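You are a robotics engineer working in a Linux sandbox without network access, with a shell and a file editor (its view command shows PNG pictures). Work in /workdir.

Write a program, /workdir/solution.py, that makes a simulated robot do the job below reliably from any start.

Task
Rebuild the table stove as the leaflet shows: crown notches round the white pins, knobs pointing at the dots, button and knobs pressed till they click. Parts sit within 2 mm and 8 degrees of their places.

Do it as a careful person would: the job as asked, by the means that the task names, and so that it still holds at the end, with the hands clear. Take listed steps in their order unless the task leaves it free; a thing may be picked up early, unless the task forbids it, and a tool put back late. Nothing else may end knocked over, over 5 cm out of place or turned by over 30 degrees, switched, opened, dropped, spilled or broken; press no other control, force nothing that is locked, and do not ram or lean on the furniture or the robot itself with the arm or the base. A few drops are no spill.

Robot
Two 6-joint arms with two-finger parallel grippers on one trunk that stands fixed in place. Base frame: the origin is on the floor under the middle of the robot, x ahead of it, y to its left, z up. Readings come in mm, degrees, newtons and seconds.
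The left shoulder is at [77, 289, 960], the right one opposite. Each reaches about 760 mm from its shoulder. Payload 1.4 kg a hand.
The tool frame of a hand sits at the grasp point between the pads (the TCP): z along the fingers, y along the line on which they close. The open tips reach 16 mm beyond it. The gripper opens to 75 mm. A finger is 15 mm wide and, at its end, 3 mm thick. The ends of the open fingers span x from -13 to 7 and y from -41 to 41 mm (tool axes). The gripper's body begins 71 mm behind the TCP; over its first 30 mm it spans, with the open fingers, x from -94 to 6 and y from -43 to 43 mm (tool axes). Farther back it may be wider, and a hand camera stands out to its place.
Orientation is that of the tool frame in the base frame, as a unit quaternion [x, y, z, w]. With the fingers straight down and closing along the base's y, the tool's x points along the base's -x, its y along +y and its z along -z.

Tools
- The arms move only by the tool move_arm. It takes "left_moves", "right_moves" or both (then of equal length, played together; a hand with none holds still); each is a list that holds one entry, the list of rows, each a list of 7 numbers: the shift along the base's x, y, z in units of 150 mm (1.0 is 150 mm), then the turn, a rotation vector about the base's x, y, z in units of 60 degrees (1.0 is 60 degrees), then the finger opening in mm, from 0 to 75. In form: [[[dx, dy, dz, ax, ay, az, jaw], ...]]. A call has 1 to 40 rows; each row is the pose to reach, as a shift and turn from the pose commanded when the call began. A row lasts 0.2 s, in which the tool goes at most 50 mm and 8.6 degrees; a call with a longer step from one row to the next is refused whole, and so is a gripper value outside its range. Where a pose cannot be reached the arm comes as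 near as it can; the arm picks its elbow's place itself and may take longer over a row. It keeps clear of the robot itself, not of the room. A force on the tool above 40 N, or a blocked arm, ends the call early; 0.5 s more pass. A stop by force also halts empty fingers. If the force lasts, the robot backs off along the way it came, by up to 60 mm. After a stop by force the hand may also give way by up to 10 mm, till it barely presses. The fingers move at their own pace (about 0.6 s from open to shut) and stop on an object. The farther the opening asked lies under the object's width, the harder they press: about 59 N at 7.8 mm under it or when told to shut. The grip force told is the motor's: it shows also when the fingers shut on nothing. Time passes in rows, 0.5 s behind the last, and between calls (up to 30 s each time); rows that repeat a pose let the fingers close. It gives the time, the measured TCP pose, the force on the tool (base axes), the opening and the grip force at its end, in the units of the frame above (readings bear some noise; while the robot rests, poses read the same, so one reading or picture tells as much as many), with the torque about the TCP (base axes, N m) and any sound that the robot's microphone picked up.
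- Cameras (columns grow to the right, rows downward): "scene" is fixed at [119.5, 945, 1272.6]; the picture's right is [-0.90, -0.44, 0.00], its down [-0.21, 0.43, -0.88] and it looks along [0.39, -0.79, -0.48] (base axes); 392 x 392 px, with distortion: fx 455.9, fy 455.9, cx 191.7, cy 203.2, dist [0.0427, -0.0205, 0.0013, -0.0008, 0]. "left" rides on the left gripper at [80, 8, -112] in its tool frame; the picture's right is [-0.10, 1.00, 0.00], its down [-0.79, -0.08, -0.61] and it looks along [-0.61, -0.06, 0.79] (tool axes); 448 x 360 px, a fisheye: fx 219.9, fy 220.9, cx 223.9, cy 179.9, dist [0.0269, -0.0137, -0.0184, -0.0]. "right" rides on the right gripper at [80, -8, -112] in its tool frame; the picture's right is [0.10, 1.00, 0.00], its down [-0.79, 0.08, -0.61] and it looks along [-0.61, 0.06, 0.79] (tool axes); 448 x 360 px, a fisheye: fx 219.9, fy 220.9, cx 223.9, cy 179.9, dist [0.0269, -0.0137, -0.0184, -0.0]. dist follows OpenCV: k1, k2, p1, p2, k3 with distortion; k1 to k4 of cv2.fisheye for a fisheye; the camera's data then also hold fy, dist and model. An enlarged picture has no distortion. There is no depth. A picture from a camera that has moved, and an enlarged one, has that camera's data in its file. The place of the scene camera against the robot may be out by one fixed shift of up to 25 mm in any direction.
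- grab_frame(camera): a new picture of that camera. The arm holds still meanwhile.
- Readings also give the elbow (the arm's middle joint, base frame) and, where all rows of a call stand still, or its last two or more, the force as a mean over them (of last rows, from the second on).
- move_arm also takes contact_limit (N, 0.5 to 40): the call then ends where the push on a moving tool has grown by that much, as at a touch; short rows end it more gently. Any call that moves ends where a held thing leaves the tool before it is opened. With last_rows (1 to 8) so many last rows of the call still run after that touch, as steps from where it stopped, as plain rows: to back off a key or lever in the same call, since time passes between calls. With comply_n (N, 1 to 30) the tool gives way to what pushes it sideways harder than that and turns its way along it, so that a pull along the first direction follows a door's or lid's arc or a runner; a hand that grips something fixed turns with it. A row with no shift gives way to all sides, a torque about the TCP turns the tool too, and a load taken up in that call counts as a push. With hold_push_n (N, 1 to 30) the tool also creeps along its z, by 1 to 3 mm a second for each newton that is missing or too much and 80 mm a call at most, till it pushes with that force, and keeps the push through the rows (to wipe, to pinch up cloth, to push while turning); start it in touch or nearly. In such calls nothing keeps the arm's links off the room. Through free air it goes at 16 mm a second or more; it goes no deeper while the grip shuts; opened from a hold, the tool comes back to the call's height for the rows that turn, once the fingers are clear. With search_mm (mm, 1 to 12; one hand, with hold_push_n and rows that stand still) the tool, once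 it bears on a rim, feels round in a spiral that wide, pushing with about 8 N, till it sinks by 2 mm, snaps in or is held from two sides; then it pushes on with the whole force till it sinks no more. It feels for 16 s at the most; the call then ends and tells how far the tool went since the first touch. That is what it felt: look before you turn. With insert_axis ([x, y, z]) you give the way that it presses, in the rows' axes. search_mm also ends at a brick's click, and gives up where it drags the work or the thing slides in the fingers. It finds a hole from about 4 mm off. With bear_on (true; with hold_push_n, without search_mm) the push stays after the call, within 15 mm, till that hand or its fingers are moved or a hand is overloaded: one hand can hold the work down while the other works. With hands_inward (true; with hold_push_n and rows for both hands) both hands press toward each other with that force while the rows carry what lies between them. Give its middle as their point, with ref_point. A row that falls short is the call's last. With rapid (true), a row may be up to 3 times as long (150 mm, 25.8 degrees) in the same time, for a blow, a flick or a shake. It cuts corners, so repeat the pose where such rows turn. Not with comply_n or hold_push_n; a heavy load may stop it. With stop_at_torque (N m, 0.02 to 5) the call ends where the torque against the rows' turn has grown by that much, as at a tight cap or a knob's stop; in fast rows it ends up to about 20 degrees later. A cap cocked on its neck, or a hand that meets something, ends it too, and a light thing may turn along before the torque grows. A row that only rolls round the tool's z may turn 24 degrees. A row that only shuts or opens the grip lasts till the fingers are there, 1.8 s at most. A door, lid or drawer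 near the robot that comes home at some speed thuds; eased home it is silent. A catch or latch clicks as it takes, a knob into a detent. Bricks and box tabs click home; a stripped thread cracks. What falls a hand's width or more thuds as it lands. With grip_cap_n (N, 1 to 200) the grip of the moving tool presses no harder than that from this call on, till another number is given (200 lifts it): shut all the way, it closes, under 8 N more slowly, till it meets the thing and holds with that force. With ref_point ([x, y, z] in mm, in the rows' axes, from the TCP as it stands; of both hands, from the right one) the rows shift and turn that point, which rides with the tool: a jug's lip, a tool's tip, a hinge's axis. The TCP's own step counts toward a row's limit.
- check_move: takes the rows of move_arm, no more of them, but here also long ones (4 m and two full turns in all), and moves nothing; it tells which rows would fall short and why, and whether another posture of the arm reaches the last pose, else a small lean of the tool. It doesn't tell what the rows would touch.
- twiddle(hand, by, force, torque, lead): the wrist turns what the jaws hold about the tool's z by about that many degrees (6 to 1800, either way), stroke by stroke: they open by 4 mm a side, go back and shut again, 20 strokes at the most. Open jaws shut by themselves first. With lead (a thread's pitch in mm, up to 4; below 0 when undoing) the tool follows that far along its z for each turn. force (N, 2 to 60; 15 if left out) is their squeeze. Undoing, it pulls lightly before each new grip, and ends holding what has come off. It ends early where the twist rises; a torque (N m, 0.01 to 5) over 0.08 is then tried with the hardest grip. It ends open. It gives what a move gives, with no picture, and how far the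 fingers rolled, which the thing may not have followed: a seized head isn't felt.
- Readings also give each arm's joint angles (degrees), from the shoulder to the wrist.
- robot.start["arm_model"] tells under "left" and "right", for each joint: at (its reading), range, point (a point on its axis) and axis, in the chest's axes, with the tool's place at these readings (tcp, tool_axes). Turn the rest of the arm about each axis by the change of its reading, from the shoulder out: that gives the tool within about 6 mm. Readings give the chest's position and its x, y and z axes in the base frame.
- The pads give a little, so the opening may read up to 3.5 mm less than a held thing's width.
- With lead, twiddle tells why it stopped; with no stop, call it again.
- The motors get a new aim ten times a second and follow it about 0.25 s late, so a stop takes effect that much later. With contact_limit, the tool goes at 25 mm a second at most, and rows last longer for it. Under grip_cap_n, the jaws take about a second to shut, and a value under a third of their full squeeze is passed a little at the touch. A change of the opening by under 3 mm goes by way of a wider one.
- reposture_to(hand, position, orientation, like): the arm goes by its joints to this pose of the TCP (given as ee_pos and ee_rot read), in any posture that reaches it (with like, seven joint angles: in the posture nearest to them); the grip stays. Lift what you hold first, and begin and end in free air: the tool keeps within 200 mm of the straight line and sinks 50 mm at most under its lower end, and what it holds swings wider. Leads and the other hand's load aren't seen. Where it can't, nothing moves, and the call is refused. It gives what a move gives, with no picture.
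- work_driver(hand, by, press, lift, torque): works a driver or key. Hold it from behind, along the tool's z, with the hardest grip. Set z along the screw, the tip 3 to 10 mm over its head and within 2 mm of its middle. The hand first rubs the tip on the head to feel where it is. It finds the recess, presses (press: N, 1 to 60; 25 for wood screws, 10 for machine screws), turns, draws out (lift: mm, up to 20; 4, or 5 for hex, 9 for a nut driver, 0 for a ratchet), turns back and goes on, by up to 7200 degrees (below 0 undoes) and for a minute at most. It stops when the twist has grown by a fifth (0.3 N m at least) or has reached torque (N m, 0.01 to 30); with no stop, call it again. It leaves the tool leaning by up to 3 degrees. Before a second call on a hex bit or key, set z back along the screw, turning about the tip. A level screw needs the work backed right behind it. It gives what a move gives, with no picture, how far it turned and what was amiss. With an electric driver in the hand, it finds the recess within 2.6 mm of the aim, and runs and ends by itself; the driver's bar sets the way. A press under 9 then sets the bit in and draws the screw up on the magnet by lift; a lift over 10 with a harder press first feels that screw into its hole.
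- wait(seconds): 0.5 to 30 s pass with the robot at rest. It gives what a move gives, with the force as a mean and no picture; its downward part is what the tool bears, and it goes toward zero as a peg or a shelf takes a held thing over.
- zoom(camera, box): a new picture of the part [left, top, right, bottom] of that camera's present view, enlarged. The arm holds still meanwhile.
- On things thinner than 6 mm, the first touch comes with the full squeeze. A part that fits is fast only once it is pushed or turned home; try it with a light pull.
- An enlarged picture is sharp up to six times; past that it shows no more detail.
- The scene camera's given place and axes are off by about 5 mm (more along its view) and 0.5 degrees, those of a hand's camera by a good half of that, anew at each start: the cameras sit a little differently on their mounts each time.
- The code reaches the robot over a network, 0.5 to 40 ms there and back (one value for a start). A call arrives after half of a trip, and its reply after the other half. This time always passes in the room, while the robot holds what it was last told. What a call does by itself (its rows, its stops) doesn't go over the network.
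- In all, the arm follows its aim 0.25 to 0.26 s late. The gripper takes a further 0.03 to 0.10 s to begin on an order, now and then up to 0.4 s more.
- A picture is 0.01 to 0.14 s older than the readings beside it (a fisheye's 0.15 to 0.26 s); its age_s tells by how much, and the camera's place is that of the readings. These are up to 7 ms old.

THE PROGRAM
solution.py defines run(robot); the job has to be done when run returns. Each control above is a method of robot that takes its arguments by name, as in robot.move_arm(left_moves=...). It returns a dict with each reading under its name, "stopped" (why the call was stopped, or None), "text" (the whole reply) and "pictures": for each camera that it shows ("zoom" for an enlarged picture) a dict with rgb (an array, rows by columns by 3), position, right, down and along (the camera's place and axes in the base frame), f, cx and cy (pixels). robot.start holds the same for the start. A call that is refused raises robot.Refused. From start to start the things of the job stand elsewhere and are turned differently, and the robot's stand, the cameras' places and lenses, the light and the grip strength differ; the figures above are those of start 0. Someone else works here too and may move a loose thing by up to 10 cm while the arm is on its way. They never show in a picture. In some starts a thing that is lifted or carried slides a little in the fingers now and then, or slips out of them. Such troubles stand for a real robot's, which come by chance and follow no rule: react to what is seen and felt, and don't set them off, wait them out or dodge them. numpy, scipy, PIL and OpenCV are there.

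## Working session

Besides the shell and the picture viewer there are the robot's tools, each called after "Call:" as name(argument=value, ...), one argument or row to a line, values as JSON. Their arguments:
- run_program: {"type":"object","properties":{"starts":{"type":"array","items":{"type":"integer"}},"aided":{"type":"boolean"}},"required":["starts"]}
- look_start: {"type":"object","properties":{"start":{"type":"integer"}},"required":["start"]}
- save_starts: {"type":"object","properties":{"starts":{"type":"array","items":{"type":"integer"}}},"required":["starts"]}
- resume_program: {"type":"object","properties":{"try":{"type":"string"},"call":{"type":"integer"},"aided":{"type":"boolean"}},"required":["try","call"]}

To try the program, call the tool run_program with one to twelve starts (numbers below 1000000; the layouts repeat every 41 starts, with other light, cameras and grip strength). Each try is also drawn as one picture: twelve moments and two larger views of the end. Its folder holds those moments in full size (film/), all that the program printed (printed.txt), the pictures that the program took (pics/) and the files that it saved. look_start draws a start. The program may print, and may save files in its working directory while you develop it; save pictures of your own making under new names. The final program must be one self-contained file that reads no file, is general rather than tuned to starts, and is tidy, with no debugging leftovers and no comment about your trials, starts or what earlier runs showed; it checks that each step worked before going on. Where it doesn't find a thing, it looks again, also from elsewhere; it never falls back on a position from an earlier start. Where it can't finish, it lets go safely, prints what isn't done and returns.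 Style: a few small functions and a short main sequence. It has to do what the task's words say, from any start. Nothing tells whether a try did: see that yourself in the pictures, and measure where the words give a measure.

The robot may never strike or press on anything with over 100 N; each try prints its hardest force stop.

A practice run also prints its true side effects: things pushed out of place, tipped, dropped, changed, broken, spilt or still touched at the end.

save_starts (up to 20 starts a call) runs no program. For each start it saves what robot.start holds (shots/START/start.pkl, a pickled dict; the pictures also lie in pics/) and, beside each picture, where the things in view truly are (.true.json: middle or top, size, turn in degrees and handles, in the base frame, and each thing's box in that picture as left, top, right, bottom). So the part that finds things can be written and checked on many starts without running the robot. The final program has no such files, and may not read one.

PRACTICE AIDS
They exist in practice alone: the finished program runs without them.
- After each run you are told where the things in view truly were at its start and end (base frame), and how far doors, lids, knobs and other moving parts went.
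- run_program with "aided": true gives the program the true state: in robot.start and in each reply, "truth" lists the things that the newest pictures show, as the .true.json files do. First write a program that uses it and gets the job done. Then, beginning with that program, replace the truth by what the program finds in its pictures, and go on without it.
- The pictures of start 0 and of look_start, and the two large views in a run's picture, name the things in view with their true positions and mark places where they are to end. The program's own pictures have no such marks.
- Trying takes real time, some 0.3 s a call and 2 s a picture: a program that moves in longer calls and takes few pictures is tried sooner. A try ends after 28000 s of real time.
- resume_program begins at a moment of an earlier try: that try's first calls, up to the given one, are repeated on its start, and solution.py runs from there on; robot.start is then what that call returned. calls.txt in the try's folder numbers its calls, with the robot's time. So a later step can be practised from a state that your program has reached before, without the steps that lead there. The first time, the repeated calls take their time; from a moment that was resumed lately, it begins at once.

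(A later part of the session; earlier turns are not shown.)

```bash
cd /workdir && cat src/s1_geo.py src/s2_kin.py src/s3_shape.py src/s4_things.py
```

```text
"""Rebuilds the table stove in the leaflet's order: crowns, flame rings, caps, pan supports, button and knobs.

Each arm is first calibrated on pictures of the stove. Every part is then found by fitting its shape to the hand
camera's pictures, measured again in the fingers, set on its seat and checked there. Units: mm, degrees, newtons.
Poses are 4 x 4 matrices; most functions also take arrays of them.
"""
from collections import Counter
from contextlib import suppress
from dataclasses import dataclass, replace
from functools import cached_property
from itertools import product

import cv2
import numpy as np
from numpy.linalg import inv, norm
from scipy.optimize import least_squares
from scipy.spatial.transform import Rotation


# ---------------------------------------------------------------- geometry

def sin(degrees):
    return np.sin(np.radians(degrees))


def cos(degrees):
    return np.cos(np.radians(degrees))


def angle(y, x):
    return np.degrees(np.arctan2(y, x))


def unit(v):
    return v / (norm(v, axis=-1, keepdims=True) + 1e-12)


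def shift(x, y, z):
    pose = np.zeros(np.broadcast(x, y, z).shape + (4, 4)) + np.eye(4)
    pose[..., 0, 3], pose[..., 1, 3], pose[..., 2, 3] = x, y, z
    return pose


def turn(axis, degrees):
    i, j = {"x": (1, 2), "y": (2, 0), "z": (0, 1)}[axis]
    pose = np.zeros(np.shape(degrees) + (4, 4)) + np.eye(4)
    pose[..., i, i] = pose[..., j, j] = cos(degrees)
    pose[..., j, i], pose[..., i, j] = sin(degrees), -sin(degrees)
    return pose


def pose_of(rotation, position):
    pose = shift(*np.moveaxis(np.asarray(position, float), -1, 0))
    pose[..., :3, :3] = rotation.as_matrix()
    return pose


def from_twist(twist):
    """The pose for six numbers: a rotation vector, then a shift."""
    return pose_of(Rotation.from_rotvec(twist[..., :3], degrees=True), twist[..., 3:])


def to_twist(pose):
    return np.concatenate([Rotation.from_matrix(pose[..., :3, :3]).as_rotvec(degrees=True), pose[..., :3, 3]], -1)


def apply(pose, points):
    points = np.asarray(points, float)
    origin = pose[..., :3, 3] if points.ndim == 1 else pose[..., None, :3, 3]
    return points @ np.swapaxes(pose[..., :3, :3], -1, -2) + origin


def apart(a, b):
    """Distance and angle between two poses."""
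    twist = to_twist(inv(a) @ b)
    return norm(twist[3:]), norm(twist[:3])


def lean(pose):
    """Angle between a pose's z axis and the vertical."""
    return np.degrees(np.arccos(np.clip(pose[..., 2, 2], -1, 1)))


def heading(pose):
    return angle(pose[..., 1, 0] - pose[..., 0, 1], pose[..., 0, 0] + pose[..., 1, 1])


def slant(pose):
    """By how much a pose's z axis is off the vertical or the horizontal."""
    return abs((lean(pose) + 45) % 90 - 45)


def raised(pose, height):
    return shift(0, 0, height) @ pose


# ---------------------------------------------------------------- the arm's kinematics

UPPER_ARM, FOREARM, ELBOW_OFFSET = 264.0, np.hypot(245, 60), angle(60, 245)
JOINT_LOW = np.array([-140, -80, 29, -85, -84, -115])
JOINT_HIGH = np.array([140, 112, 168, 85, 84, 115])
FINGERS_DOWN = turn("y", 180)


def forward(foot, joints):
    """Tool pose for the six joint angles of the arm that stands at foot."""
    swing, shoulder, elbow, wrist, yaw, roll = np.moveaxis(joints, -1, 0)
    forearm, pitch = shoulder + elbow - ELBOW_OFFSET, shoulder + elbow + wrist - 90
    out = 20 + UPPER_ARM * sin(shoulder) + FOREARM * sin(forearm) + 74.2 * cos(pitch)
    up = UPPER_ARM * cos(shoulder) + FOREARM * cos(forearm) - 74.2 * sin(pitch)
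    hand = turn("y", pitch) @ turn("z", yaw) @ turn("x", roll) @ turn("y", 90) @ shift(44, 0, 166.2)
    return shift(*foot) @ turn("z", swing) @ shift(out, 0, up) @ hand


def inverse(foot, tool):
    """Joint angles for a tool pose. Beyond its reach the elbow comes out straight, which is outside its limits."""
    x, y, z = np.moveaxis(apply(tool, [-44, 0, -166.2]) - foot, -1, 0)
    swing = angle(y, x)
    hand = turn("z", -swing) @ tool
    pitch, yaw = angle(-hand[..., 2, 2], hand[..., 0, 2]), np.degrees(np.arcsin(np.clip(hand[..., 1, 2], -1, 1)))
    rest = turn("z", -yaw) @ turn("y", -pitch) @ hand
    out, up = np.hypot(x, y) - 20 - 74.2 * cos(pitch), z + 74.2 * sin(pitch)
    cosine = (out ** 2 + up ** 2 - UPPER_ARM ** 2 - FOREARM ** 2) / (2 * UPPER_ARM * FOREARM)
    bend = np.degrees(np.arccos(np.clip(cosine, -1, 1)))
    shoulder = angle(out, up) - angle(FOREARM * sin(bend), UPPER_ARM + FOREARM * cos(bend))
    elbow = bend + ELBOW_OFFSET
    roll = angle(rest[..., 2, 1], rest[..., 1, 1])
    return np.stack([swing, shoulder, elbow, pitch + 90 - shoulder - elbow, yaw, roll], -1)


def nudge(joints, way):
    """The change of the joints that shifts the tool by a short way, to first order."""
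    return (inverse(-0.001 * way, forward(np.zeros(3), joints)) - joints) / 0.001


def sag(flaws, joints):
    """Errors of the joint readings: six offsets, and a give under the arm's weight."""
    _, shoulder, elbow, wrist, yaw, _ = np.moveaxis(joints, -1, 0)
    pitch = shoulder + elbow + wrist - 90
    at_wrist = cos(pitch) * (0.9 + 0.45 * cos(yaw))
    at_elbow = at_wrist + 4.7 * sin(shoulder + elbow - ELBOW_OFFSET)
    at_shoulder = at_elbow + 7.7 * sin(shoulder)
    torques = np.stack([0 * yaw, at_shoulder, at_elbow, at_wrist, -0.45 * sin(pitch) * sin(yaw), 0 * yaw], -1)
    return flaws[:6] + torques * np.r_[0, flaws[6:10], 0]


# ---------------------------------------------------------------- shapes

def circle(x, y, z, radius):
    around = np.arange(0, 360, 22.5)
    return np.c_[x + radius * cos(around), y + radius * sin(around), z + 0 * around]


class Shape:
    """The edges that a camera sees of a thing.

    bodies: (x, y, profile) of turned solids. A profile is a loop of corners (radius, height), from the bottom outward;
    a corner with a third entry is too soft or dark to show unless it forms the outline.
    marks: lines of points drawn on the thing.  wires: (radius, line of points) of round rods.
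    notch: half the width of a cut in the rim on the x axis.
    plate: (points, outward headings, profile) of a straight-sided plate.
    """

    def __init__(self, bodies=(), marks=(), wires=(), notch=0.0, plate=((), (), ())):
        rims, walls, slabs = [np.empty((0, 13))] + [self.rim(*plate, k) for k in range(1, len(plate[2]) - 1)], [], []
        self.hulls = [np.array(line) + [0, 0, r] for r, line in wires]
        for x, y, corners in bodies:
            profile = np.array([corner[:2] for corner in corners], float)
            for k, ((r, z), (dr, dz)) in enumerate(zip(profile, np.roll(profile, -1, 0) - profile)):
                if r > 0:
                    rim = self.rim((x, y), np.linspace(0, 360, int(np.clip(4 * r, 12, 72)), endpoint=False), corners, k)
                    rims.append(rim[(abs(rim[:, 1]) >= notch) | (rim[:, 0] < 0.8 * profile[:, 0].max())])
                self.hulls.append(np.vstack([circle(x, y, z, r), circle(x, y, z + dz, r + dr)]))
                if r > 0 and dz > 3:
                    walls += [(x, y, r + t * dr, z + t * dz, dr / dz, side)
                              for t in np.linspace(0.2, 0.8, int(dz / 2)) for side in (1, -1)]
            slabs += [(x, y, *slab) for slab in self.slices(profile)]
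        self.marks = np.vstack([np.empty((0, 6))] + [self.sample(line, 1.0) for line in marks])
        self.wires = np.vstack([np.empty((0, 7))] + [np.insert(self.sample(line, 3.0), 6, r, 1) for r, line in wires])
        self.rims = np.vstack(rims)
        self.walls, self.slabs = np.reshape(walls, (-1, 6)).T, np.reshape(slabs, (-1, 6)).T
        self.points = np.vstack([self.rims[:, :3], self.wires[:, :3]])
        self.radius, self.height = norm(self.points[:, :2], axis=1).max(), self.points[:, 2].max()
        self.middle = np.array([0, 0, self.height / 2])

    @staticmethod
    def rim(origins, outward, corners, k):
        """A profile's corner along a rim: rows of point, direction, the normals of its two faces, and whether it shows."""
        before, (r, z), after = (np.array(corners[n % len(corners)][:2]) for n in (k - 1, k, k + 1))
        x, y, ones = cos(outward), sin(outward), np.ones(len(outward))
        faces = [np.c_[up * x, up * y, -out * ones] for out, up in ((r, z) - before, after - (r, z))]
        return np.c_[origins + r * np.c_[x, y], z * ones, -y, x, 0 * ones, faces[0], faces[1], ones * (len(corners[k]) == 2)]

    @staticmethod
    def sample(line, gap):
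        """Points along a line, each with the line's direction."""
        line = np.array(line, float)
        return np.array([np.r_[a + (b - a) * (k + 0.5) / n, unit(b - a)] for a, b in zip(line, line[1:])
                         for n in [max(1, round(norm(b - a) / gap))] for k in range(n)])

    @staticmethod
    def slices(profile):
        """Flat rings (inner and outer radius, bottom, top) that fill a turned solid."""
        (r0, z0), (r1, z1) = profile.T, np.roll(profile, -1, 0).T
        levels = np.unique(z0)
        for low, high in zip(levels, levels[1:]):
            k = (z0 < (low + high) / 2) != (z1 < (low + high) / 2)
            radii = np.array([np.sort(r0[k] + (z - z0[k]) / (z1[k] - z0[k]) * (r1[k] - r0[k])) for z in (low, high)])
            yield radii[:, 0].max() + 0.05 if radii[:, 0].any() else -1, radii[:, -1].min() - 0.05, low + 0.02, high - 0.02

    def hidden(self, points, eye):
        x, y, inner, outer, low, high = self.slabs
        ray = eye - points + 1e-6
        x, y, dx, dy = points[:, :1] - x, points[:, 1:2] - y, ray[:, :1], ray[:, 1:2]
        a, b = (low - points[:, 2:]) / ray[:, 2:], (high - points[:, 2:]) / ray[:, 2:]
        enter, leave = np.maximum(np.minimum(a, b), 0), np.minimum(np.maximum(a, b), 1)
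        nearest = np.clip(-(x * dx + y * dy) / (dx * dx + dy * dy), enter, leave)
        r0, r1, r = ((x + t * dx) ** 2 + (y + t * dy) ** 2 for t in (enter, leave, nearest))
        return ((leave > enter) & (r < outer * abs(outer)) & (np.maximum(r0, r1) > inner * abs(inner))).any(1)

    def edges(self, eye):
        """The edges and outlines seen from eye: rows of point, direction, and which side is the lighter one, if known."""
        x, y, r, z, slope, side = self.walls
        grazing = (r + slope * (eye[2] - z)) / np.hypot(eye[0] - x, eye[1] - y)
        a = angle(eye[1] - y, eye[0] - x) + side * np.degrees(np.arccos(np.clip(grazing, -1, 1)))
        walls = np.c_[x + r * cos(a), y + r * sin(a), z, slope * cos(a), slope * sin(a), 1 + 0 * a][abs(grazing) < 0.95]
        across = unit(np.cross(self.wires[:, 3:6], eye - self.wires[:, :3])) * self.wires[:, 6:]
        wires = [np.insert(self.wires[:, :6] + side * np.c_[across, 0 * across], 6, -side, 1) for side in (1, -1)]
        before, after = (((eye - self.rims[:, :3]) * self.rims[:, k:k + 3]).sum(1) > 0 for k in (6, 9))
        rims = self.rims[np.where(self.rims[:, 12], before | after, before != after), :6]
        edges = np.vstack([np.insert(np.vstack([rims, walls, self.marks]), 6, 0, 1), *wires])
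        return edges[~self.hidden(edges[:, :3], eye)]


class Assembly:
    """The edges of several things, each a shape and a pose, as far as they lie within span of a middle."""
    radius = 25.0

    def __init__(self, members, middle, span):
        self.members, self.middle, self.span = members, middle, span

    def edges(self, eye):
        edges = [shape.edges(apply(inv(pose), eye)) for shape, pose in self.members]
        edges = np.vstack([np.c_[apply(pose, own[:, :3]), own[:, 3:6] @ pose[:3, :3].T, own[:, 6]]
                           for own, (_, pose) in zip(edges, self.members)])
        edges = edges[norm(edges[:, :2] - self.middle[:2], axis=1) < self.span]
        for shape, pose in self.members:
            edges = edges[~shape.hidden(apply(inv(pose), edges[:, :3]), apply(inv(pose), eye))]
        return edges


# ---------------------------------------------------------------- the things of the job

TABLE, BOARD, STOVE_TOP = 740.0, 748.0, 802.0
BURNER_Y, SOCKET, STEM_X = 88.0, 45.0, -115.0
SOCKETS = np.array([(x * SOCKET, side * BURNER_Y + y * SOCKET, 3.5) for side in (1, -1) for x in (1, -1) for y in (1, -1)])
SOFT = None


def peg(radius, height, chamfer):
    return [(0, 0), (radius, 0), (radius, height - chamfer, SOFT), (radius - chamfer, height, SOFT), (0, height)]


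def stove_shape(large_side):
    """The bare stove. Its frame lies on the top between the burners, with x toward the white pins."""
    bodies = [(x, y, [(0, 0), (7.3, 0), (7.3, 5.1, SOFT), (0, 5.1)]) for x, y, _ in SOCKETS]
    for side, radius, bore, pin in ((large_side, 21, 11.25, 25.1), (-large_side, 15.95, 8.3, 20.1)):
        y = side * BURNER_Y
        base = [(0, 0), (radius, 0), (radius, 13.1), (radius - 0.5, 13.6), (bore + 1.2, 13.6), (bore, 12.4),
                (bore, 1, SOFT), (0, 1)]
        bodies += [(0, y, [(0, -1), (46.95, 0), (0, 0)]), (0, y, base), (pin, y, peg(1.8, 25, 1)),
                   (STEM_X, y, peg(2.9, 10.6, 1.2)), (-90.45, y, [(0, -1), (2.8, 0.1), (0, 0.1)])]
    border = np.array([(x, y, way) for x, way in ((-147.95, 180), (92.25, 0)) for y in range(-168, 169, 4)]
                      + [(x, y, way) for y, way in ((-180, -90), (180, 90)) for x in range(-136, 82, 4)])
    edge = [(-9, -8.2), (-0.8, -8.2, SOFT), (0, -7.4, SOFT), (0, -4, SOFT), (-1.2, -1.2, SOFT), (-4, 0, SOFT), (-9, 0)]
    return Shape(bodies + [(STEM_X, 0, peg(2.9, 10.6, 1.2))], plate=(border[:, :2], border[:, 2], edge))


def crown_shape(rim, spigot, hub, hole):
    profile = [(hole, 0), (spigot - 1.2, 0), (spigot, 1.2, SOFT), (spigot, 12, SOFT), (rim - 1, 12), (rim, 13), (rim, 20),
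               (rim - 1, 21), (hub, 21, SOFT), (hub, 24.5), (hub - 1, 25.5), (hole, 25.5)]
    notch = [(rim - 1.2, 3, 21.05), (rim - 8, 3, 21.05), (rim - 8, -3, 21.05), (rim - 1.2, -3, 21.05)]
    return Shape([(0, 0, profile)], [notch], notch=3.3)


def ring_shape(rim, hole):
    return Shape([(0, 0, [(hole + 0.8, 0, SOFT), (rim - 0.5, 0, SOFT), (rim, 0.45), (rim, 10.55), (rim - 0.5, 11.05), (hole + 0.8, 11.05),
                          (hole, 10.25), (hole, 0.8)])])


def cap_shape(rim, spigot):
    dome = [(0.7 * rim, 11, SOFT), (0.35 * rim, 11.8, SOFT), (0, 12)]
    return Shape([(0, 0, [(0, 0), (spigot - 1, 0), (spigot, 1), (spigot, 5.5, SOFT), (rim, 5.5), (rim, 10)] + dome)])


def support_shape():
    legs = [(2.75, [(x, y, 0), (x, y, 49.2), (0.47 * x, 0.47 * y, 50)]) for x in (SOCKET, -SOCKET) for y in (SOCKET, -SOCKET)]
    return Shape(wires=legs + [(2.8, [(63.65 * cos(a), 63.65 * sin(a), 19.9) for a in range(0, 361, 15)])])


def knob_shape():
    pointer = [(1, 1.2, 21.5), (13, 1.2, 21.5), (13, -1.2, 21.5), (1, -1.2, 21.5), (1, 1.2, 21.5)]
    profile = [(0, 10), (3.3, 10, SOFT), (3.3, 1.1, SOFT), (4.4, 0), (16.95, 0), (16.95, 4), (14.95, 6.1), (14, 18, SOFT),
               (12.45, 21), (0, 21)]
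    return Shape([(0, 0, profile)], [pointer])


def button_shape():
    groove = [(9.02 * cos(a), 9.02 * sin(a), 12.2) for a in range(0, 361, 15)]
    profile = [(0, 10), (3.3, 10, SOFT), (3.3, 0), (8.57, 0, SOFT), (8.97, 0.4, SOFT), (8.97, 14.9, SOFT), (7, 17.05), (0, 17.05)]
    return Shape([(0, 0, profile)], [groove])


@dataclass(eq=False)
class Kind:
    name: str
    shape: Shape
    colour: str
    width: float    # between the fingers
    waist: float    # height at which it is gripped
    turns: int      # in how many headings it fits its seat; 0 for any
    rests: tuple    # the leans at which it can lie
    count: int = 1
    pinch: tuple = (3, 0, 12)   # the point of the tool that goes to the waist

    @property
    def spin_leeway(self):
        """How far a fit may turn the part about its axis. A notch or pointer is too small to be found that way."""
        return 6 if self.turns > 1 else 0.03


CROWNS = [Kind("large crown", crown_shape(28.95, 11, 14.95, 7.95), "grey", 58, 15, 1, (0, 180)),
          Kind("small crown", crown_shape(23.95, 8, 9.95, 4.95), "grey", 48, 15, 1, (0, 180))]
RINGS = [Kind("large flame ring", ring_shape(21.45, 15.45), "brass", 42, 7.2, 0, (0, 90)),
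         Kind("small flame ring", ring_shape(16.47, 10.46), "brass", 32, 7.2, 0, (0, 90))]
CAPS = [Kind("large cap", cap_shape(26.05, 14.9), "black", 52, 7.2, 0, (0, 180)),
        Kind("small cap", cap_shape(21, 9.9), "black", 42, 7.2, 0, (0, 180))]
SUPPORT = Kind("pan support", support_shape(), "black", 5.6, 45, 4, (0,), 2, (0, 0, 0))
KNOB = Kind("knob", knob_shape(), "black", 28, 12, 1, (0, 90, 180), 2)
BUTTON = Kind("button", button_shape(), "red", 18, 10, 0, (0, 90, 180))
KINDS = CROWNS + RINGS + CAPS + [SUPPORT, KNOB, BUTTON]


def finger_hulls(gap):
    """Corner points, in the tool frame, of convex pieces that enclose the fingers and the gripper's body."""
    levels = [(16.5, -1.5, 3.2), (-14, -16, 9), (-45, -42, 22), (-66, -75, 28)]
    rings = {side: [[(x, side * (gap / 2 + y), z) for x in (7.5, back) for y in (0, thick)] for z, back, thick in levels]
             for side in (1, -1)}
    body = [(x, y, z) for x in (8, -94) for y in (-65, 65) for z in (-64, -110)]
    return [np.array(a + b) for ring in rings.values() for a, b in zip(ring, ring[1:])] + [np.array(body)]


def hand_points(gap):
    """Points on the hand's outside, in the tool frame, too close for a wire to pass. The first fourteen are the fingertips."""
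    finger = [(x, 1.5 + 0.26 * (16 - z) * min((16 - z) / 30, 1), z)
              for z, count in ((16, 3), (9, 2), (2, 2), (-10, 3), (-22, 4), (-34, 4), (-46, 5), (-58, 6))
              for x in np.linspace(7, -1 - 0.93 * (16 - z), count)]
    fingers = [(x, side * (gap / 2 + y), z) for x, y, z in finger for side in (1, -1)]
    body = [(x, y, -71 if x > -100 else -62) for x in (-103, *range(-74, 7, 20)) for y in range(-50, 51, 20)]
    wrist = [(-44 + x, y, z) for z in (-120, -180, -240) for x, y in ((40, 0), (0, 42), (0, -42), (-60, 0))]
    camera = [(x, y, z) for x, z in ((89, -104), (70, -119), (104, -124)) for y in (-20, 0, 20)] + [(35, 0, -122)]
    return np.array(fingers + body + wrist + camera, float)


EYE = (80, 0, -112)
HAND_BALLS = np.array([(-43, 0, -73, 82), (89, 0, -118, 29), (-10, 36, -17, 32), (-10, -36, -17, 32)])   # middle, radius


def block(x0, x1, y0, y1, top):
    return np.array([(x0, y0, top), (x1, y0, top), (x1, y1, top), (x0, y1, top)], float)


ROBOT_BASE = [block(0, 165, -420, 420, 850), block(0, 120, 245, 355, 1020), block(0, 120, -355, -245, 1020)]


def surroundings(x, y, doubt=0, parts=()):
    """What stands round a stove whose box is at x, y: the robot's base, the leaflet that leans back, and the walls.

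    parts: (x, y, radius) of loose things. The leaflet's place is known only roughly, but it ends short of them.
    """
    beside = [(at - y, radius + 18) for ahead, at, radius in parts if ahead + radius + 18 > x + 145]
    right = max([-258 - doubt] + [at + room for at, room in beside if at < -200])
    left = min([198 + doubt] + [at - room for at, room in beside if at > 150])
    leaflet = [block(x + 145 + 0.55 * z, x + 420, y + right, y + left, TABLE + z + 14) for z in range(0, 266, 14)]
    return ROBOT_BASE + leaflet + [block(0, 960, -800, y - 730 + doubt / 2, 2000), block(x + 420, 960, -800, 800, 2000)]


class Terrain:
    """A height map, in cells of 2 mm, of all that the hand has to keep off.

    Each obstacle is a set of points, whose hull and top count. They stand on the ground, a height or a map of heights.
    """
    SIZE = (480, 800)

    def __init__(self, obstacles, ground=TABLE):
        heights = np.zeros(self.SIZE, np.float32)
        for points in sorted(obstacles, key=lambda points: points[:, 2].max()):
            cv2.fillConvexPoly(heights, cv2.convexHull(self.cells(points)[:, ::-1].copy()), float(points[:, 2].max()))
        self.heights = np.maximum(heights, ground).astype(np.float32)
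        self.widened = {margin: cv2.dilate(self.heights, disc(margin + 1)) for margin in (2, 6, 16)}

    @classmethod
    def cells(cls, points):
        return np.clip(np.round((points[..., :2] + [0, 800]) / 2), 0, np.array(cls.SIZE) - 1).astype(np.int32)

    @classmethod
    def places(cls, height):
        return np.stack(np.broadcast_arrays(*(2.0 * np.indices(cls.SIZE) - [[[0]], [[800]]]), height), -1)

    def depth(self, points, margin):
        """How deep points lie in the obstacles, these being widened by a margin of 2, 6 or 16 mm."""
        i, j = np.moveaxis(self.cells(points), -1, 0)
        return self.widened[margin][i, j] - points[..., 2]


def disc(diameter):
    return cv2.getStructuringElement(cv2.MORPH_ELLIPSE, (int(diameter) | 1,) * 2)
```

```bash
cd /workdir && cat src/s5_view.py src/s6_arm.py src/s7_cal.py
```

```text
# ---------------------------------------------------------------- fitting shapes to pictures


class View:
    """An enlarged picture, the place of the camera that took it, and the colour in which that camera shows white."""

    def __init__(self, picture, pose, white):
        self.rgb, self.pose, self.eye = np.asarray(picture["rgb"]), pose, pose[:3, 3]
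        self.focal, self.centre = picture["f"], np.array([picture["cx"], picture["cy"]])
        self.tones = cv2.GaussianBlur(self.rgb.astype(np.float32), (0, 0), 0.7)
        self.colours = self.tones / np.float32(white)
        self.clear = np.pad(np.ones(np.array(self.rgb.shape[:2]) - 6, np.uint8), 3)

    def project(self, points):
        local = apply(inv(self.pose), points)
        return self.centre + self.focal * local[..., :2] / np.maximum(local[..., 2:], 1.0)

    def rays(self, pixels):
        flat = (np.asarray(pixels, float) - self.centre) / self.focal
        return unit(np.concatenate([flat, np.ones_like(flat[..., :1])], -1) @ self.pose[:3, :3].T)

    def onto(self, pixels, height):
        """Where the rays through these pixels meet a level plane."""
        rays = self.rays(pixels)
        return self.eye + rays * (height - self.eye[2]) / np.minimum(rays[..., 2:], -1e-3)

    def slid(self, point, pixels):
        """The shift by which a point moves so many pixels: a level one, unless the view is too flat for that."""
        pixel, way = self.project(point) + pixels, point - self.eye
        return (self.onto(pixel, point[2]) if unit(way)[2] < -0.4 else self.eye + norm(way) * self.rays(pixel)) - point

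    def scale(self, point):
        """Pixels per mm at a point."""
        return self.focal / max(apply(inv(self.pose), point)[2], 40.0)

    def silhouette(self, hulls):
        """The pixels in which these convex pieces appear."""
        mask = np.zeros_like(self.clear)
        for hull in hulls:
            cv2.fillConvexPoly(mask, cv2.convexHull(np.clip(self.project(hull), -9000, 9000).astype(np.int32)), 1)
        return mask

    def cover(self, hulls):
        """Leaves what lies behind these convex pieces out of later fits."""
        self.clear &= 1 - cv2.dilate(self.silhouette(hulls), disc(5))

    def shows(self, pixels):
        u, v = np.clip(np.round(pixels), 0, np.array(self.clear.shape[::-1]) - 1).astype(int).T
        return self.clear[v, u].T > 0

    @cached_property
    def ridges(self):
        """For eight directions, how much each pixel looks like a sharp edge across that direction."""
        sharp = self.tones - cv2.GaussianBlur(self.tones, (0, 0), 3)
        dx, dy = (cv2.Sobel(sharp, -1, *order) / (8 * np.sqrt(self.tones + 8)) for order in ((1, 0), (0, 1)))
        xx, xy, yy = (cv2.GaussianBlur((a * b).sum(2), (0, 0), 1) for a, b in ((dx, dx), (dx, dy), (dy, dy)))
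        strength, way = np.hypot(xx - yy, 2 * xy) ** 0.5, np.arctan2(2 * xy, xx - yy)
        layers = [np.minimum(strength / 0.1, 1) * np.exp(2.5 * (np.cos(way - k * np.pi / 4) - 1)) for k in range(8)]
        return [np.where(self.clear, layer, 0.1).astype(np.float32) for layer in layers]

    def trace(self, pose, edges):
        """Pixels of a thing's edge points, and the unit normals of the edges there."""
        pixels = self.project(apply(pose, edges[:, :3]))
        along = unit(self.project(apply(pose, edges[:, :3] + 0.1 * edges[:, 3:6])) - pixels)
        return pixels, along[:, ::-1] * [1, -1]

    def steps(self, pixels, normals, offsets, lighter=0):
        """How sharply the colour changes across each edge, at these offsets from it, and toward its lighter side."""
        pitch = offsets[1] - offsets[0]
        across = pixels[:, None] + np.r_[offsets[0] - pitch, offsets, offsets[-1] + pitch][:, None] * normals[:, None]
        along = (normals[:, ::-1] * [1, -1])[:, None]
        tones = sum(cv2.remap(self.tones, (across + k * along).astype(np.float32), None, cv2.INTER_LINEAR,
                              borderMode=cv2.BORDER_REPLICATE) for k in (-1.5, 0, 1.5)) / 3
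        changes = (tones[:, 2:] - tones[:, :-2]) / np.sqrt(tones.mean(1, keepdims=True) + 8)
        return norm(changes, axis=2) / (4 * pitch) * (lighter * changes.sum(2) >= 0)

    def nearest_edges(self, pixels, normals, reach, lighter):
        """Offset to the likeliest edge within reach pixels of each point, and how much that edge counts."""
        pitch = max(0.5, reach / 10)
        offsets = np.arange(-np.ceil(reach / pitch) - 1, np.ceil(reach / pitch) + 2) * pitch
        steps = self.steps(pixels, normals, offsets, lighter)
        before, peak, after = steps[:, :-2], steps[:, 1:-1], steps[:, 2:]
        merit = ((peak >= before) & (peak > after)) * np.minimum(peak, 0.6) * np.exp(-1.4 * (offsets[1:-1] / reach) ** 2)
        best = np.arange(len(pixels)), merit.argmax(1)
        fine = 0.5 * (before - after)[best] / np.minimum((before - 2 * peak + after)[best], -1e-6)
        weight = np.clip((peak[best] - 0.07) / 0.3, 0, 1) * (merit[best] > 0) * self.shows(pixels)
        return offsets[1:-1][best[1]] + pitch * np.clip(fine, -0.5, 0.5), weight


def tint(colours, name):
    """How well each pixel has the named colour, from 0 to 1."""
    r, g, b = np.moveaxis(colours + 4, -1, 0)
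    margins = {"red": [r / g / 2.2], "brass": [0.36 * g / b, r / g / 0.9, 2 * g / r],
               "black": [62 / np.maximum(r, g), (r + 5) / g / 0.85, (b + 7) / r / 0.72],
               "grey": [g / 36, r / g / 0.86, b / r / 0.68]}[name]
    return np.clip(4 * np.min(margins, 0) - 3.5, 0, 1)


@dataclass
class Fit:
    pose: np.ndarray
    score: float            # share of the visible edges that the picture bears out
    seen: float             # share of the edges that is in view
    count: int              # number of edge points in view
    certainty: np.ndarray   # inverse covariance of a twist in the thing's own frame


def refine(view, shape, pose, reaches, leeway, expected=None):
    """Draws a shape's edges onto the picture's, in rounds of shrinking reach (pixels).

    leeway: how far (six numbers, as a twist) the pose may well lie from the expected one.
    """
    expected = pose if expected is None else expected
    prior = np.diag(1 / np.square(leeway, dtype=float))
    for k, reach in enumerate(reaches):
        if k % 3 == 0:
            edges = shape.edges(apply(inv(pose), view.eye))
            points = edges[:, :3]
        pixels, normals = view.trace(pose, edges)
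        offsets, weights = view.nearest_edges(pixels, normals, reach, edges[:, 6:])
        slopes = np.stack([((view.project(apply(pose, points + 0.01 * axis)) - pixels) * normals).sum(1) / 0.01
                           for axis in np.eye(3)], 1)
        slopes = np.c_[np.radians(np.cross(points, slopes)), slopes]
        pull, twist, spread = prior @ to_twist(inv(expected) @ pose), np.zeros(6), 0.3 * reach
        for _ in range(5):
            trust = weights / (spread ** 2 + (offsets - slopes @ twist) ** 2) / 4
            certainty = slopes.T @ (trust[:, None] * slopes) + prior
            twist = np.linalg.solve(certainty, slopes.T @ (trust * offsets) - pull)
        pose = pose @ from_twist(twist)
    shown = view.shows(pixels)
    score = (weights * np.exp(-0.5 * ((offsets - slopes @ twist) / 0.6) ** 2)).sum() / max(shown.sum(), 30)
    return Fit(pose, score, shown.mean(), shown.sum(), certainty)


def search(view, shape, poses, play):
    """Slides each pose, by up to play mm, to where its edges meet the picture's best. Best pose first."""
    middles = apply(poses, shape.middle)
    grain = max(1.0, view.scale(middles[0]) * shape.radius / 13)
    steps = [cv2.resize(cv2.dilate(layer, np.ones((int(grain) | 1,) * 2)), None, fx=1 / grain, fy=1 / grain,
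                        interpolation=cv2.INTER_AREA) for layer in view.ridges]
    reach = int(play * view.scale(middles[0]) / grain) + 1
    steps = np.pad([cv2.GaussianBlur(layer, (0, 0), 0.6) for layer in steps], [(0, 0)] + [(2 * reach + 1,) * 2] * 2,
                   constant_values=0.1)
    windows = np.lib.stride_tricks.sliding_window_view(steps, (2 * reach + 1,) * 2, (1, 2))
    found = []
    for pose, middle in zip(poses, middles):
        edges = shape.edges(apply(inv(pose), view.eye))
        pixels, normals = view.trace(pose, edges[::len(edges) // 120 + 1])
        u, v = np.clip(np.round((pixels + 0.5) / grain + 0.5) + reach, 0, np.array(windows.shape[2:0:-1]) - 1).astype(int).T
        merits = windows[np.round(angle(*normals.T[::-1]) / 22.5).astype(int) % 8, v, u].mean(0)
        offset = grain * (np.array(np.unravel_index(merits.argmax(), merits.shape))[::-1] - reach)
        found.append((merits.max(), shift(*view.slid(middle, offset)) @ pose))
    return [pose for _, pose in sorted(found, key=lambda entry: -entry[0])]


def close_in(view, shape, pose, leeway, expected=None):
    """Refines a pose that is right to within about a tenth of the thing's radius."""
    first = max(3.0, view.scale(pose[:3, 3]) * shape.radius / 9)
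    return refine(view, shape, pose, np.r_[np.geomspace(first, 2, 7), 2, 2], leeway, expected)


def spun(view, shape, pose):
    """The pose, turned about its axis to where the picture shows the shape's marks; and how clearly it does."""
    poses = pose @ turn("z", np.arange(0, 360, 2.0))
    marks = np.concatenate([apply(poses, shape.marks[:, :3]), shape.marks[:, 3:] @ np.swapaxes(poses[:, :3, :3], 1, 2)], 2)
    pixels, normals = view.trace(np.eye(4), marks.reshape(-1, 6))
    grain = max(0.5, 0.25 * view.scale(pose[:3, 3]))
    shown = view.shows(pixels) & ~shape.hidden(apply(inv(pose), marks[..., :3].reshape(-1, 3)), apply(inv(pose), view.eye))
    steps = np.minimum(view.steps(pixels, normals, grain * np.arange(-2, 3)).max(1), 0.9) * shown
    merits = steps.reshape(len(poses), -1).mean(1)
    return poses[merits.argmax()], merits.max() - np.roll(merits, -merits.argmax())[12:-12].max()


# ---------------------------------------------------------------- an arm with its camera

class Mishap(Exception):
    """A step went wrong in a way that a new look and a new plan may mend."""


class Dropped(Mishap):
    def __str__(self):
        return "the part slipped out of the fingers"


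MISHAPS = (Mishap, ValueError, cv2.error)   # a fit that goes astray may end in a numerical error


class Arm:
    """Moves by true poses: what the motors read is corrected by the flaws that calibration has found.

    flaws: ten numbers for the joints' sag, a twist of the camera on its mount, and a shift of the tool.
    """

    def __init__(self, robot, side):
        self.robot, self.side = robot, side
        self.foot = np.array([60.0, 300.0 if side == "left" else -300.0, 960.0])
        self.flaws, self.jaw, self.sounds, self.white = np.zeros(19), 75.0, "", np.ones(3)
        self.note(robot.start)
        self.aim = self.reading
        self.fisheye = robot.start["pictures"][side]
        self.mount = inv(self.reading) @ self.camera_reading(self.fisheye)

    @staticmethod
    def camera_reading(picture):
        axes = np.transpose([picture["right"], picture["down"], picture["along"]])
        return pose_of(Rotation.from_matrix(axes), picture["position"])

    def note(self, reply):
        self.reading = pose_of(Rotation.from_quat(reply[self.side + "_ee_rot"]), reply[self.side + "_ee_pos"])
        self.gap, self.force = reply[self.side + "_finger_gap"], np.array(reply[self.side + "_contact_force"])

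    @property
    def joints(self):
        return inverse(self.foot, self.reading)

    @property
    def tool(self):
        return self.tool_at(self.joints)

    @property
    def lens(self):
        """The camera's pose in the tool frame."""
        return self.mount @ from_twist(self.flaws[10:16])

    def tool_at(self, joints):
        return forward(self.foot, joints + sag(self.flaws, joints) + nudge(joints, self.flaws[16:]))

    def joints_near(self, tool):
        joints = inverse(self.foot + self.flaws[16:], tool)
        return joints - sag(self.flaws, joints - sag(self.flaws, joints))

    def joints_for(self, tool):
        """The joint readings at which the tool truly has this pose."""
        joints = wanted = self.joints_near(tool)
        for _ in range(5):
            joints = joints + wanted - self.joints_near(self.tool_at(np.maximum(joints, JOINT_LOW - 4)))
        return joints

    def leeway(self, tool):
        """Degrees that are left to the nearest limit of a joint, as it reads or as it truly stands."""
        read, true = self.joints_near(tool), inverse(self.foot, tool)
        steady = 0.33 * (read[..., 2] - ELBOW_OFFSET) - abs(true - read - sag(self.flaws, read))[..., 2]
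        both = np.array([read, true])
        return np.minimum(np.minimum(both - JOINT_LOW, JOINT_HIGH - both).min((0, -1)), 2 * steady)

    def room(self, tool):
        """Millimetres that are left till the arm refuses to bring the hand any nearer to the robot's base."""
        x, y, z = np.moveaxis(apply(forward(self.foot, self.joints_near(tool)), HAND_BALLS[:, :3]), -1, 0)
        return (norm(np.maximum([x - 153, abs(y) - 416, z - 842], 0), axis=0) - HAND_BALLS[:, 3]).min(-1)

    def rows(self, readings):
        turns = Rotation.from_matrix(readings[:, :3, :3] @ self.aim[:3, :3].T).as_rotvec(degrees=True)
        rows = np.c_[(readings[:, :3, 3] - self.aim[:3, 3]) / 150, turns / 60, np.full(len(turns), self.jaw)]
        return {self.side + "_moves": [rows.tolist()]}

    def play(self, readings, **options):
        """Commands these poses, one a row."""
        try:
            reply = self.robot.move_arm(**self.rows(readings), **options)
        except self.robot.Refused as refusal:
            raise Mishap(f"a move was refused: {refusal}") from None
        self.note(reply)
        self.sounds += reply["text"].partition("heard:")[2].partition("\n")[0]
        self.aim = self.reading if reply["stopped"] or "out of reach" in reply["text"] else readings[-1]
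        if "left the tool" in reply["text"]:
            raise Dropped
        return reply

    def slide(self, target, step=12.0, **options):
        """Moves on a straight line by as much as the tool is off the target, and comes to rest."""
        end = forward(self.foot, self.joints_for(target))
        way = end[:3, 3] - self.reading[:3, 3]
        spin = Rotation.from_matrix(end[:3, :3] @ self.reading[:3, :3].T).as_rotvec(degrees=True)
        count = int(max(norm(way) / step, norm(spin) / 5)) + 1
        parts = np.minimum(np.arange(1, count + 3)[:, None] / count, 1)
        turned = Rotation.from_rotvec(parts * spin, degrees=True) * Rotation.from_matrix(self.aim[:3, :3])
        return self.play(pose_of(turned, self.aim[:3, 3] + parts * way), **options)

    def settle(self, target, step=12.0, within=0.8):
        """Slides to the target and takes out what friction leaves. Gives way at once if something holds the hand back."""
        for _ in range(3):
            if self.slide(target, step)["stopped"] or apart(self.aim, self.reading)[0] > 11.5:
                self.play(np.array([self.reading] * 2))
                raise Mishap("something is in the hand's way")
            if apart(self.tool, target)[0] < within:
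                break

    def route(self, target, terrain, points):
        """Poses to command, by the joints, on a way that the shoulder lifts just enough to clear the terrain."""
        start, end = inverse(self.foot, self.aim), self.joints_for(target)
        options = []
        for lift in range(0, 33, 4):
            corners = np.array([start, start, end, end]) - np.outer([0, lift, lift, 0], np.eye(6)[1])
            way = np.vstack([np.linspace(a, b, 30) for a, b in zip(corners, corners[1:])])
            depth = terrain.depth(apply(self.tool_at(way[30:60]), points), 16).max()
            options.append((max(depth + 15, 0) + lift / 100, way))
        way = min(options, key=lambda option: option[0])[1]
        poses = forward(self.foot, way)
        steps = to_twist(inv(poses[:-1]) @ poses[1:])
        rows = np.cumsum(np.r_[0, np.maximum(norm(steps[:, 3:], axis=1) / 40, norm(steps[:, :3], axis=1) / 7) + 1e-9])
        count = int(rows[-1]) + 1
        times = np.r_[np.arange(1, count), count - 0.3, count, count, count] * rows[-1] / count
        return forward(self.foot, np.stack([np.interp(times, rows, joint) for joint in way.T], 1))

    def travel(self, target, terrain, load=()):
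        """Goes to a pose in free air; load: points, in the tool frame, of what the hand holds."""
        points = np.vstack([hand_points(self.gap), np.reshape(load, (-1, 3))])
        for _ in range(3):
            poses = self.route(target, terrain, points)
            for chunk in np.array_split(poses, len(poses) // 24 + 1):
                if self.play(chunk)["stopped"]:
                    break
            distance, turned = apart(self.tool, target)
            if distance < 7 and turned < 2.5:
                return True
            self.aim = self.reading
        return False

    def set_jaw(self, opening, rows=1, **options):
        self.jaw = float(np.clip(opening, 0, 75))
        return self.play(np.array([self.aim] * rows), **options)

    def look(self, points):
        """An enlarged picture that takes in these points."""
        x, y, z = apply(inv(self.tool @ self.lens), points).T
        spread = self.fisheye["f"] * np.arctan2(np.hypot(x, y), z) / np.hypot(x, y)
        pixels = np.c_[self.fisheye["cx"] + x * spread, self.fisheye["cy"] + y * spread]
        size = np.array(np.shape(self.fisheye["rgb"])[1::-1])
        low, high = np.clip(pixels.min(0), 0, size), np.clip(pixels.max(0), 0, size)
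        half = np.clip((high - low).max() / 2, 38, 160)
        middle = np.clip((low + high) / 2, half, size - half)
        picture = self.robot.zoom(camera=self.side, box=np.r_[middle - half, middle + half].tolist())["pictures"]["zoom"]
        self.reading = self.camera_reading(picture) @ inv(self.mount)
        view = View(picture, self.tool @ self.lens, self.white)
        view.cover([apply(self.tool, hull) for hull in finger_hulls(self.gap)])
        return view


# ---------------------------------------------------------------- finding the stove and calibrating the arms

STOVE_SHAPES = {side: stove_shape(side) for side in (1, -1)}
STOVE_FIELD, STOVE_BOX, STOVE_MIDDLE = block(-135, 70, -160, 160, 0), block(-148, 92, -180, 180, 0), (-17, 0, 0)
GAS_INLET = block(92, 114, -152, -115, -20)
RANDOM = np.random.default_rng(0)


def lookouts(arm, terrain, count):
    """Postures with the hand high above the table and clear of all, and the tool's pose in each."""
    joints = RANDOM.uniform([-75, -25, 40, 35, -40, -100], [75, 70, 140, 120, 40, 100], (count, 6))
    joints[:, 3] += 90 - joints[:, 1] - joints[:, 2]
    joints = joints[abs(joints[:, 3]) < 82]
    tools = arm.tool_at(joints)
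    points = apply(tools, hand_points(75)[::5])
    free = ((points[..., 2] > 905) & (terrain.depth(points, 16) < -35) & (points[..., 1] * np.sign(arm.foot[1]) > -260)
            & (abs(points[..., 1]) < 680) & (points[..., 0] + 0.7 * np.maximum(points[..., 2] - 960, 0) > 215)).all(1)
    joints, tools = joints[free], tools[free]
    free = arm.leeway(tools) > (5 if arm.flaws.any() else 25)
    return joints[free], tools[free]


def view_costs(arm, tools, target, distance, aslant=False):
    """How poorly the camera shows a target: from this distance, steeply or aslant, and clear of the fingers."""
    cameras = tools @ arm.lens
    away = cameras[:, :3, 3] - target
    x, y, z = -np.einsum("nij,ni->jn", cameras[:, :3, :3], away)
    slope = angle(np.hypot(away[:, 0], away[:, 1]), away[:, 2])
    costs = (angle(x, z) / 14) ** 2 + ((angle(y, z) + 22) / 5) ** 2 + (norm(away, axis=1) / distance - 1) ** 2 * 30
    return costs + np.square((slope - 43) / 5 if aslant else slope / 25)


def dark_spots(view):
    """Pixels of the dark spots that are about as large as the stove's sockets."""
    grey = view.rgb.astype(np.float32).mean(2)
    around = cv2.morphologyEx(cv2.blur(grey, (3, 3)), cv2.MORPH_CLOSE, np.ones((41, 41)))
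    _, _, stats, centres = cv2.connectedComponentsWithStats((grey < 0.42 * around).astype(np.uint8))
    areas = stats[:, 4] / np.square([view.scale(point) for point in view.onto(centres, STOVE_TOP)])
    return centres[(areas > 60) & (areas < 420) & (stats[:, 4] > 0.4 * stats[:, 2] * stats[:, 3]) & view.shows(centres)]


def socket_matches(view):
    """The likeliest ways to pair sockets with dark spots, as (sockets, pixels), the camera's tilt being in doubt."""
    spots, model, true_pose, found = dark_spots(view), SOCKETS[:, :2] @ [1, 1j], view.pose, {}
    for tilt in [(a, b, 0, 0, 0, 0) for a in (0, -8, 8) for b in (0, -8, 8)] if len(spots) > 4 else []:
        view.pose = true_pose @ from_twist(np.array(tilt, float))
        places = view.onto(spots, STOVE_TOP + 4)[:, :2] @ [1, 1j]
        for i, j in ((0, 4), (2, 6), (0, 3), (4, 7), (1, 5)):
            factors = (model[j] - model[i]) / (places - places[:, None] + 1e-9)
            for first, second in np.argwhere(abs(np.log(abs(factors))) < 0.25):
                misses = abs(model[i] + (places - places[first]) * factors[first, second] - model[:, None])
                pairs = tuple(np.where(misses.min(1) < 10, misses.argmin(1), -1))
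                key = min(pairs, pairs[::-1])
                found[key] = max(found.get(key, 0), np.maximum(1 - misses.min(1) / 20, 0).sum())
    view.pose = true_pose
    best = [np.array(pairs) for pairs in sorted(found, key=found.get, reverse=True)[:3]]
    return [(SOCKETS[pairs >= 0], spots[pairs[pairs >= 0]]) for pairs in best if (pairs >= 0).sum() > 4]


def find_stove(view, large_sides=(1, -1)):
    """The stove's fit in a picture and the side of its large burner, or None."""
    lens = np.array([[view.focal, 0, view.centre[0]], [0, view.focal, view.centre[1]], [0, 0, 1]])
    found = []
    for sockets, pixels in socket_matches(view):
        _, spin, place = cv2.solvePnP(sockets, pixels, lens, None, flags=cv2.SOLVEPNP_SQPNP)
        pose = view.pose @ pose_of(Rotation.from_rotvec(spin.ravel()), place.ravel())
        if lean(pose) < 20:
            found += [(refine(view, STOVE_SHAPES[side], pose @ turn("z", half), (4, 3, 2, 2), (5,) * 3 + (20,) * 3), side)
                      for half in (0, 180) for side in large_sides]
    best = max(found, key=lambda candidate: candidate[0].score, default=None)
    return best if best and best[0].score > 0.3 and best[0].seen > 0.5 else None


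def calibrate(sightings, stove):
    """Sets the arms' flaws so that all sightings agree, and returns the stove's pose.

    sightings: for each arm a list of (joint readings, the stove's pose in the camera's frame, weights).
    """
    spread = np.r_[1.5, [3.0] * 5, 0.4, 0.4, 1.5, 1.5, [0.35] * 3, [2.5] * 3, 30, 8, 8]
    ahead = np.array([0, 10, 90, 80, 0, 0.0])

    def stove_pose(x):
        return shift(x[0], x[1], STOVE_TOP + x[2]) @ turn("z", x[3])

    def misfit(x):
        errors = [x[2:3]]
        for (arm, seen), flaws in zip(sightings.items(), x[4:].reshape(-1, 19)):
            arm.flaws = flaws
            errors += [flaws / spread, (arm.tool_at(ahead) - forward(arm.foot, ahead))[:3, 3] / 6]
            if seen:
                joints, poses, weights = map(np.array, zip(*seen))
                twists = to_twist(inv(arm.tool_at(joints) @ arm.lens @ poses) @ stove_pose(x))
                errors.append(np.einsum("nij,nj->ni", weights, twists).ravel())
        return np.concatenate(errors)

    start = np.r_[stove[:2, 3], 0, heading(stove), np.concatenate([arm.flaws for arm in sightings])]
    solution = least_squares(misfit, start, loss="soft_l1", f_scale=2.0, ftol=1e-4, x_scale="jac").x
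    misfit(solution)
    return stove_pose(solution)


def sighting(arm, view, fit):
    doubt = inv(fit.certainty) + np.diag(np.square([0.15] * 3 + [0.5] * 3))
    return arm.joints, inv(view.pose) @ fit.pose, np.linalg.cholesky(inv(doubt)).T


def white_of(view, stove):
    """The colour of the stove's white top in a picture."""
    tones = view.tones[(view.silhouette([apply(stove, STOVE_FIELD)]) & view.clear) > 0]
    return np.median(tones / (tones.mean(1, keepdims=True) + 1e-6), 0)


def study_stove(arms):
    """Looks at the stove from many postures of each arm. Returns its pose and its large burner's side."""
    sightings, stove, sides = {arm: [] for arm in arms}, None, (1, -1)
    terrain = Terrain(surroundings(380, 200, 150), 860)
    park(arms[1], terrain)
    for arm in arms:
        visited = []
        for attempt in range(14):
            guess = shift(480 + 80 * sin(140 * attempt), 170 - 80 * sin(230 * attempt), STOVE_TOP)
            field = apply(guess, block(-230, 230, -270, 270, 0)) if stove is None else apply(stove, STOVE_FIELD)
            joints, tools = lookouts(arm, terrain, 30000)
            costs = view_costs(arm, tools, field.mean(0), 340 if stove is None else 260)
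            for posture in visited:
                costs += 14 * np.exp(-np.square((joints - posture) / [30, 30, 45, 45, 40, 80]).sum(1))
            visited.append(joints[costs.argmin()])
            arm.travel(tools[costs.argmin()], terrain)
            margin = 1.1 if len(sightings[arm]) > 1 else 1.35
            view = arm.look(field.mean(0) + margin * (field - field.mean(0)))
            found = find_stove(view, sides)
            if found:
                sightings[arm].append(sighting(arm, view, found[0]))
                arm.white = arm.white + (white_of(view, found[0].pose) - arm.white) / len(sightings[arm])
                stove, sides = calibrate(sightings, found[0].pose if stove is None else stove), found[1:]
            if len(sightings[arm]) == 7:
                break
        else:
            raise Mishap("the stove was not found")
        terrain = Terrain(surroundings(*apply(stove, STOVE_MIDDLE)[:2]), 860)
        park(arm, terrain)
    return stove, sides[0]


def park(arm, terrain):
    arm.travel(arm.tool_at(np.array([30 if arm.side == "left" else -10, -35, 115, 60, 0, 0.0])), terrain)
```

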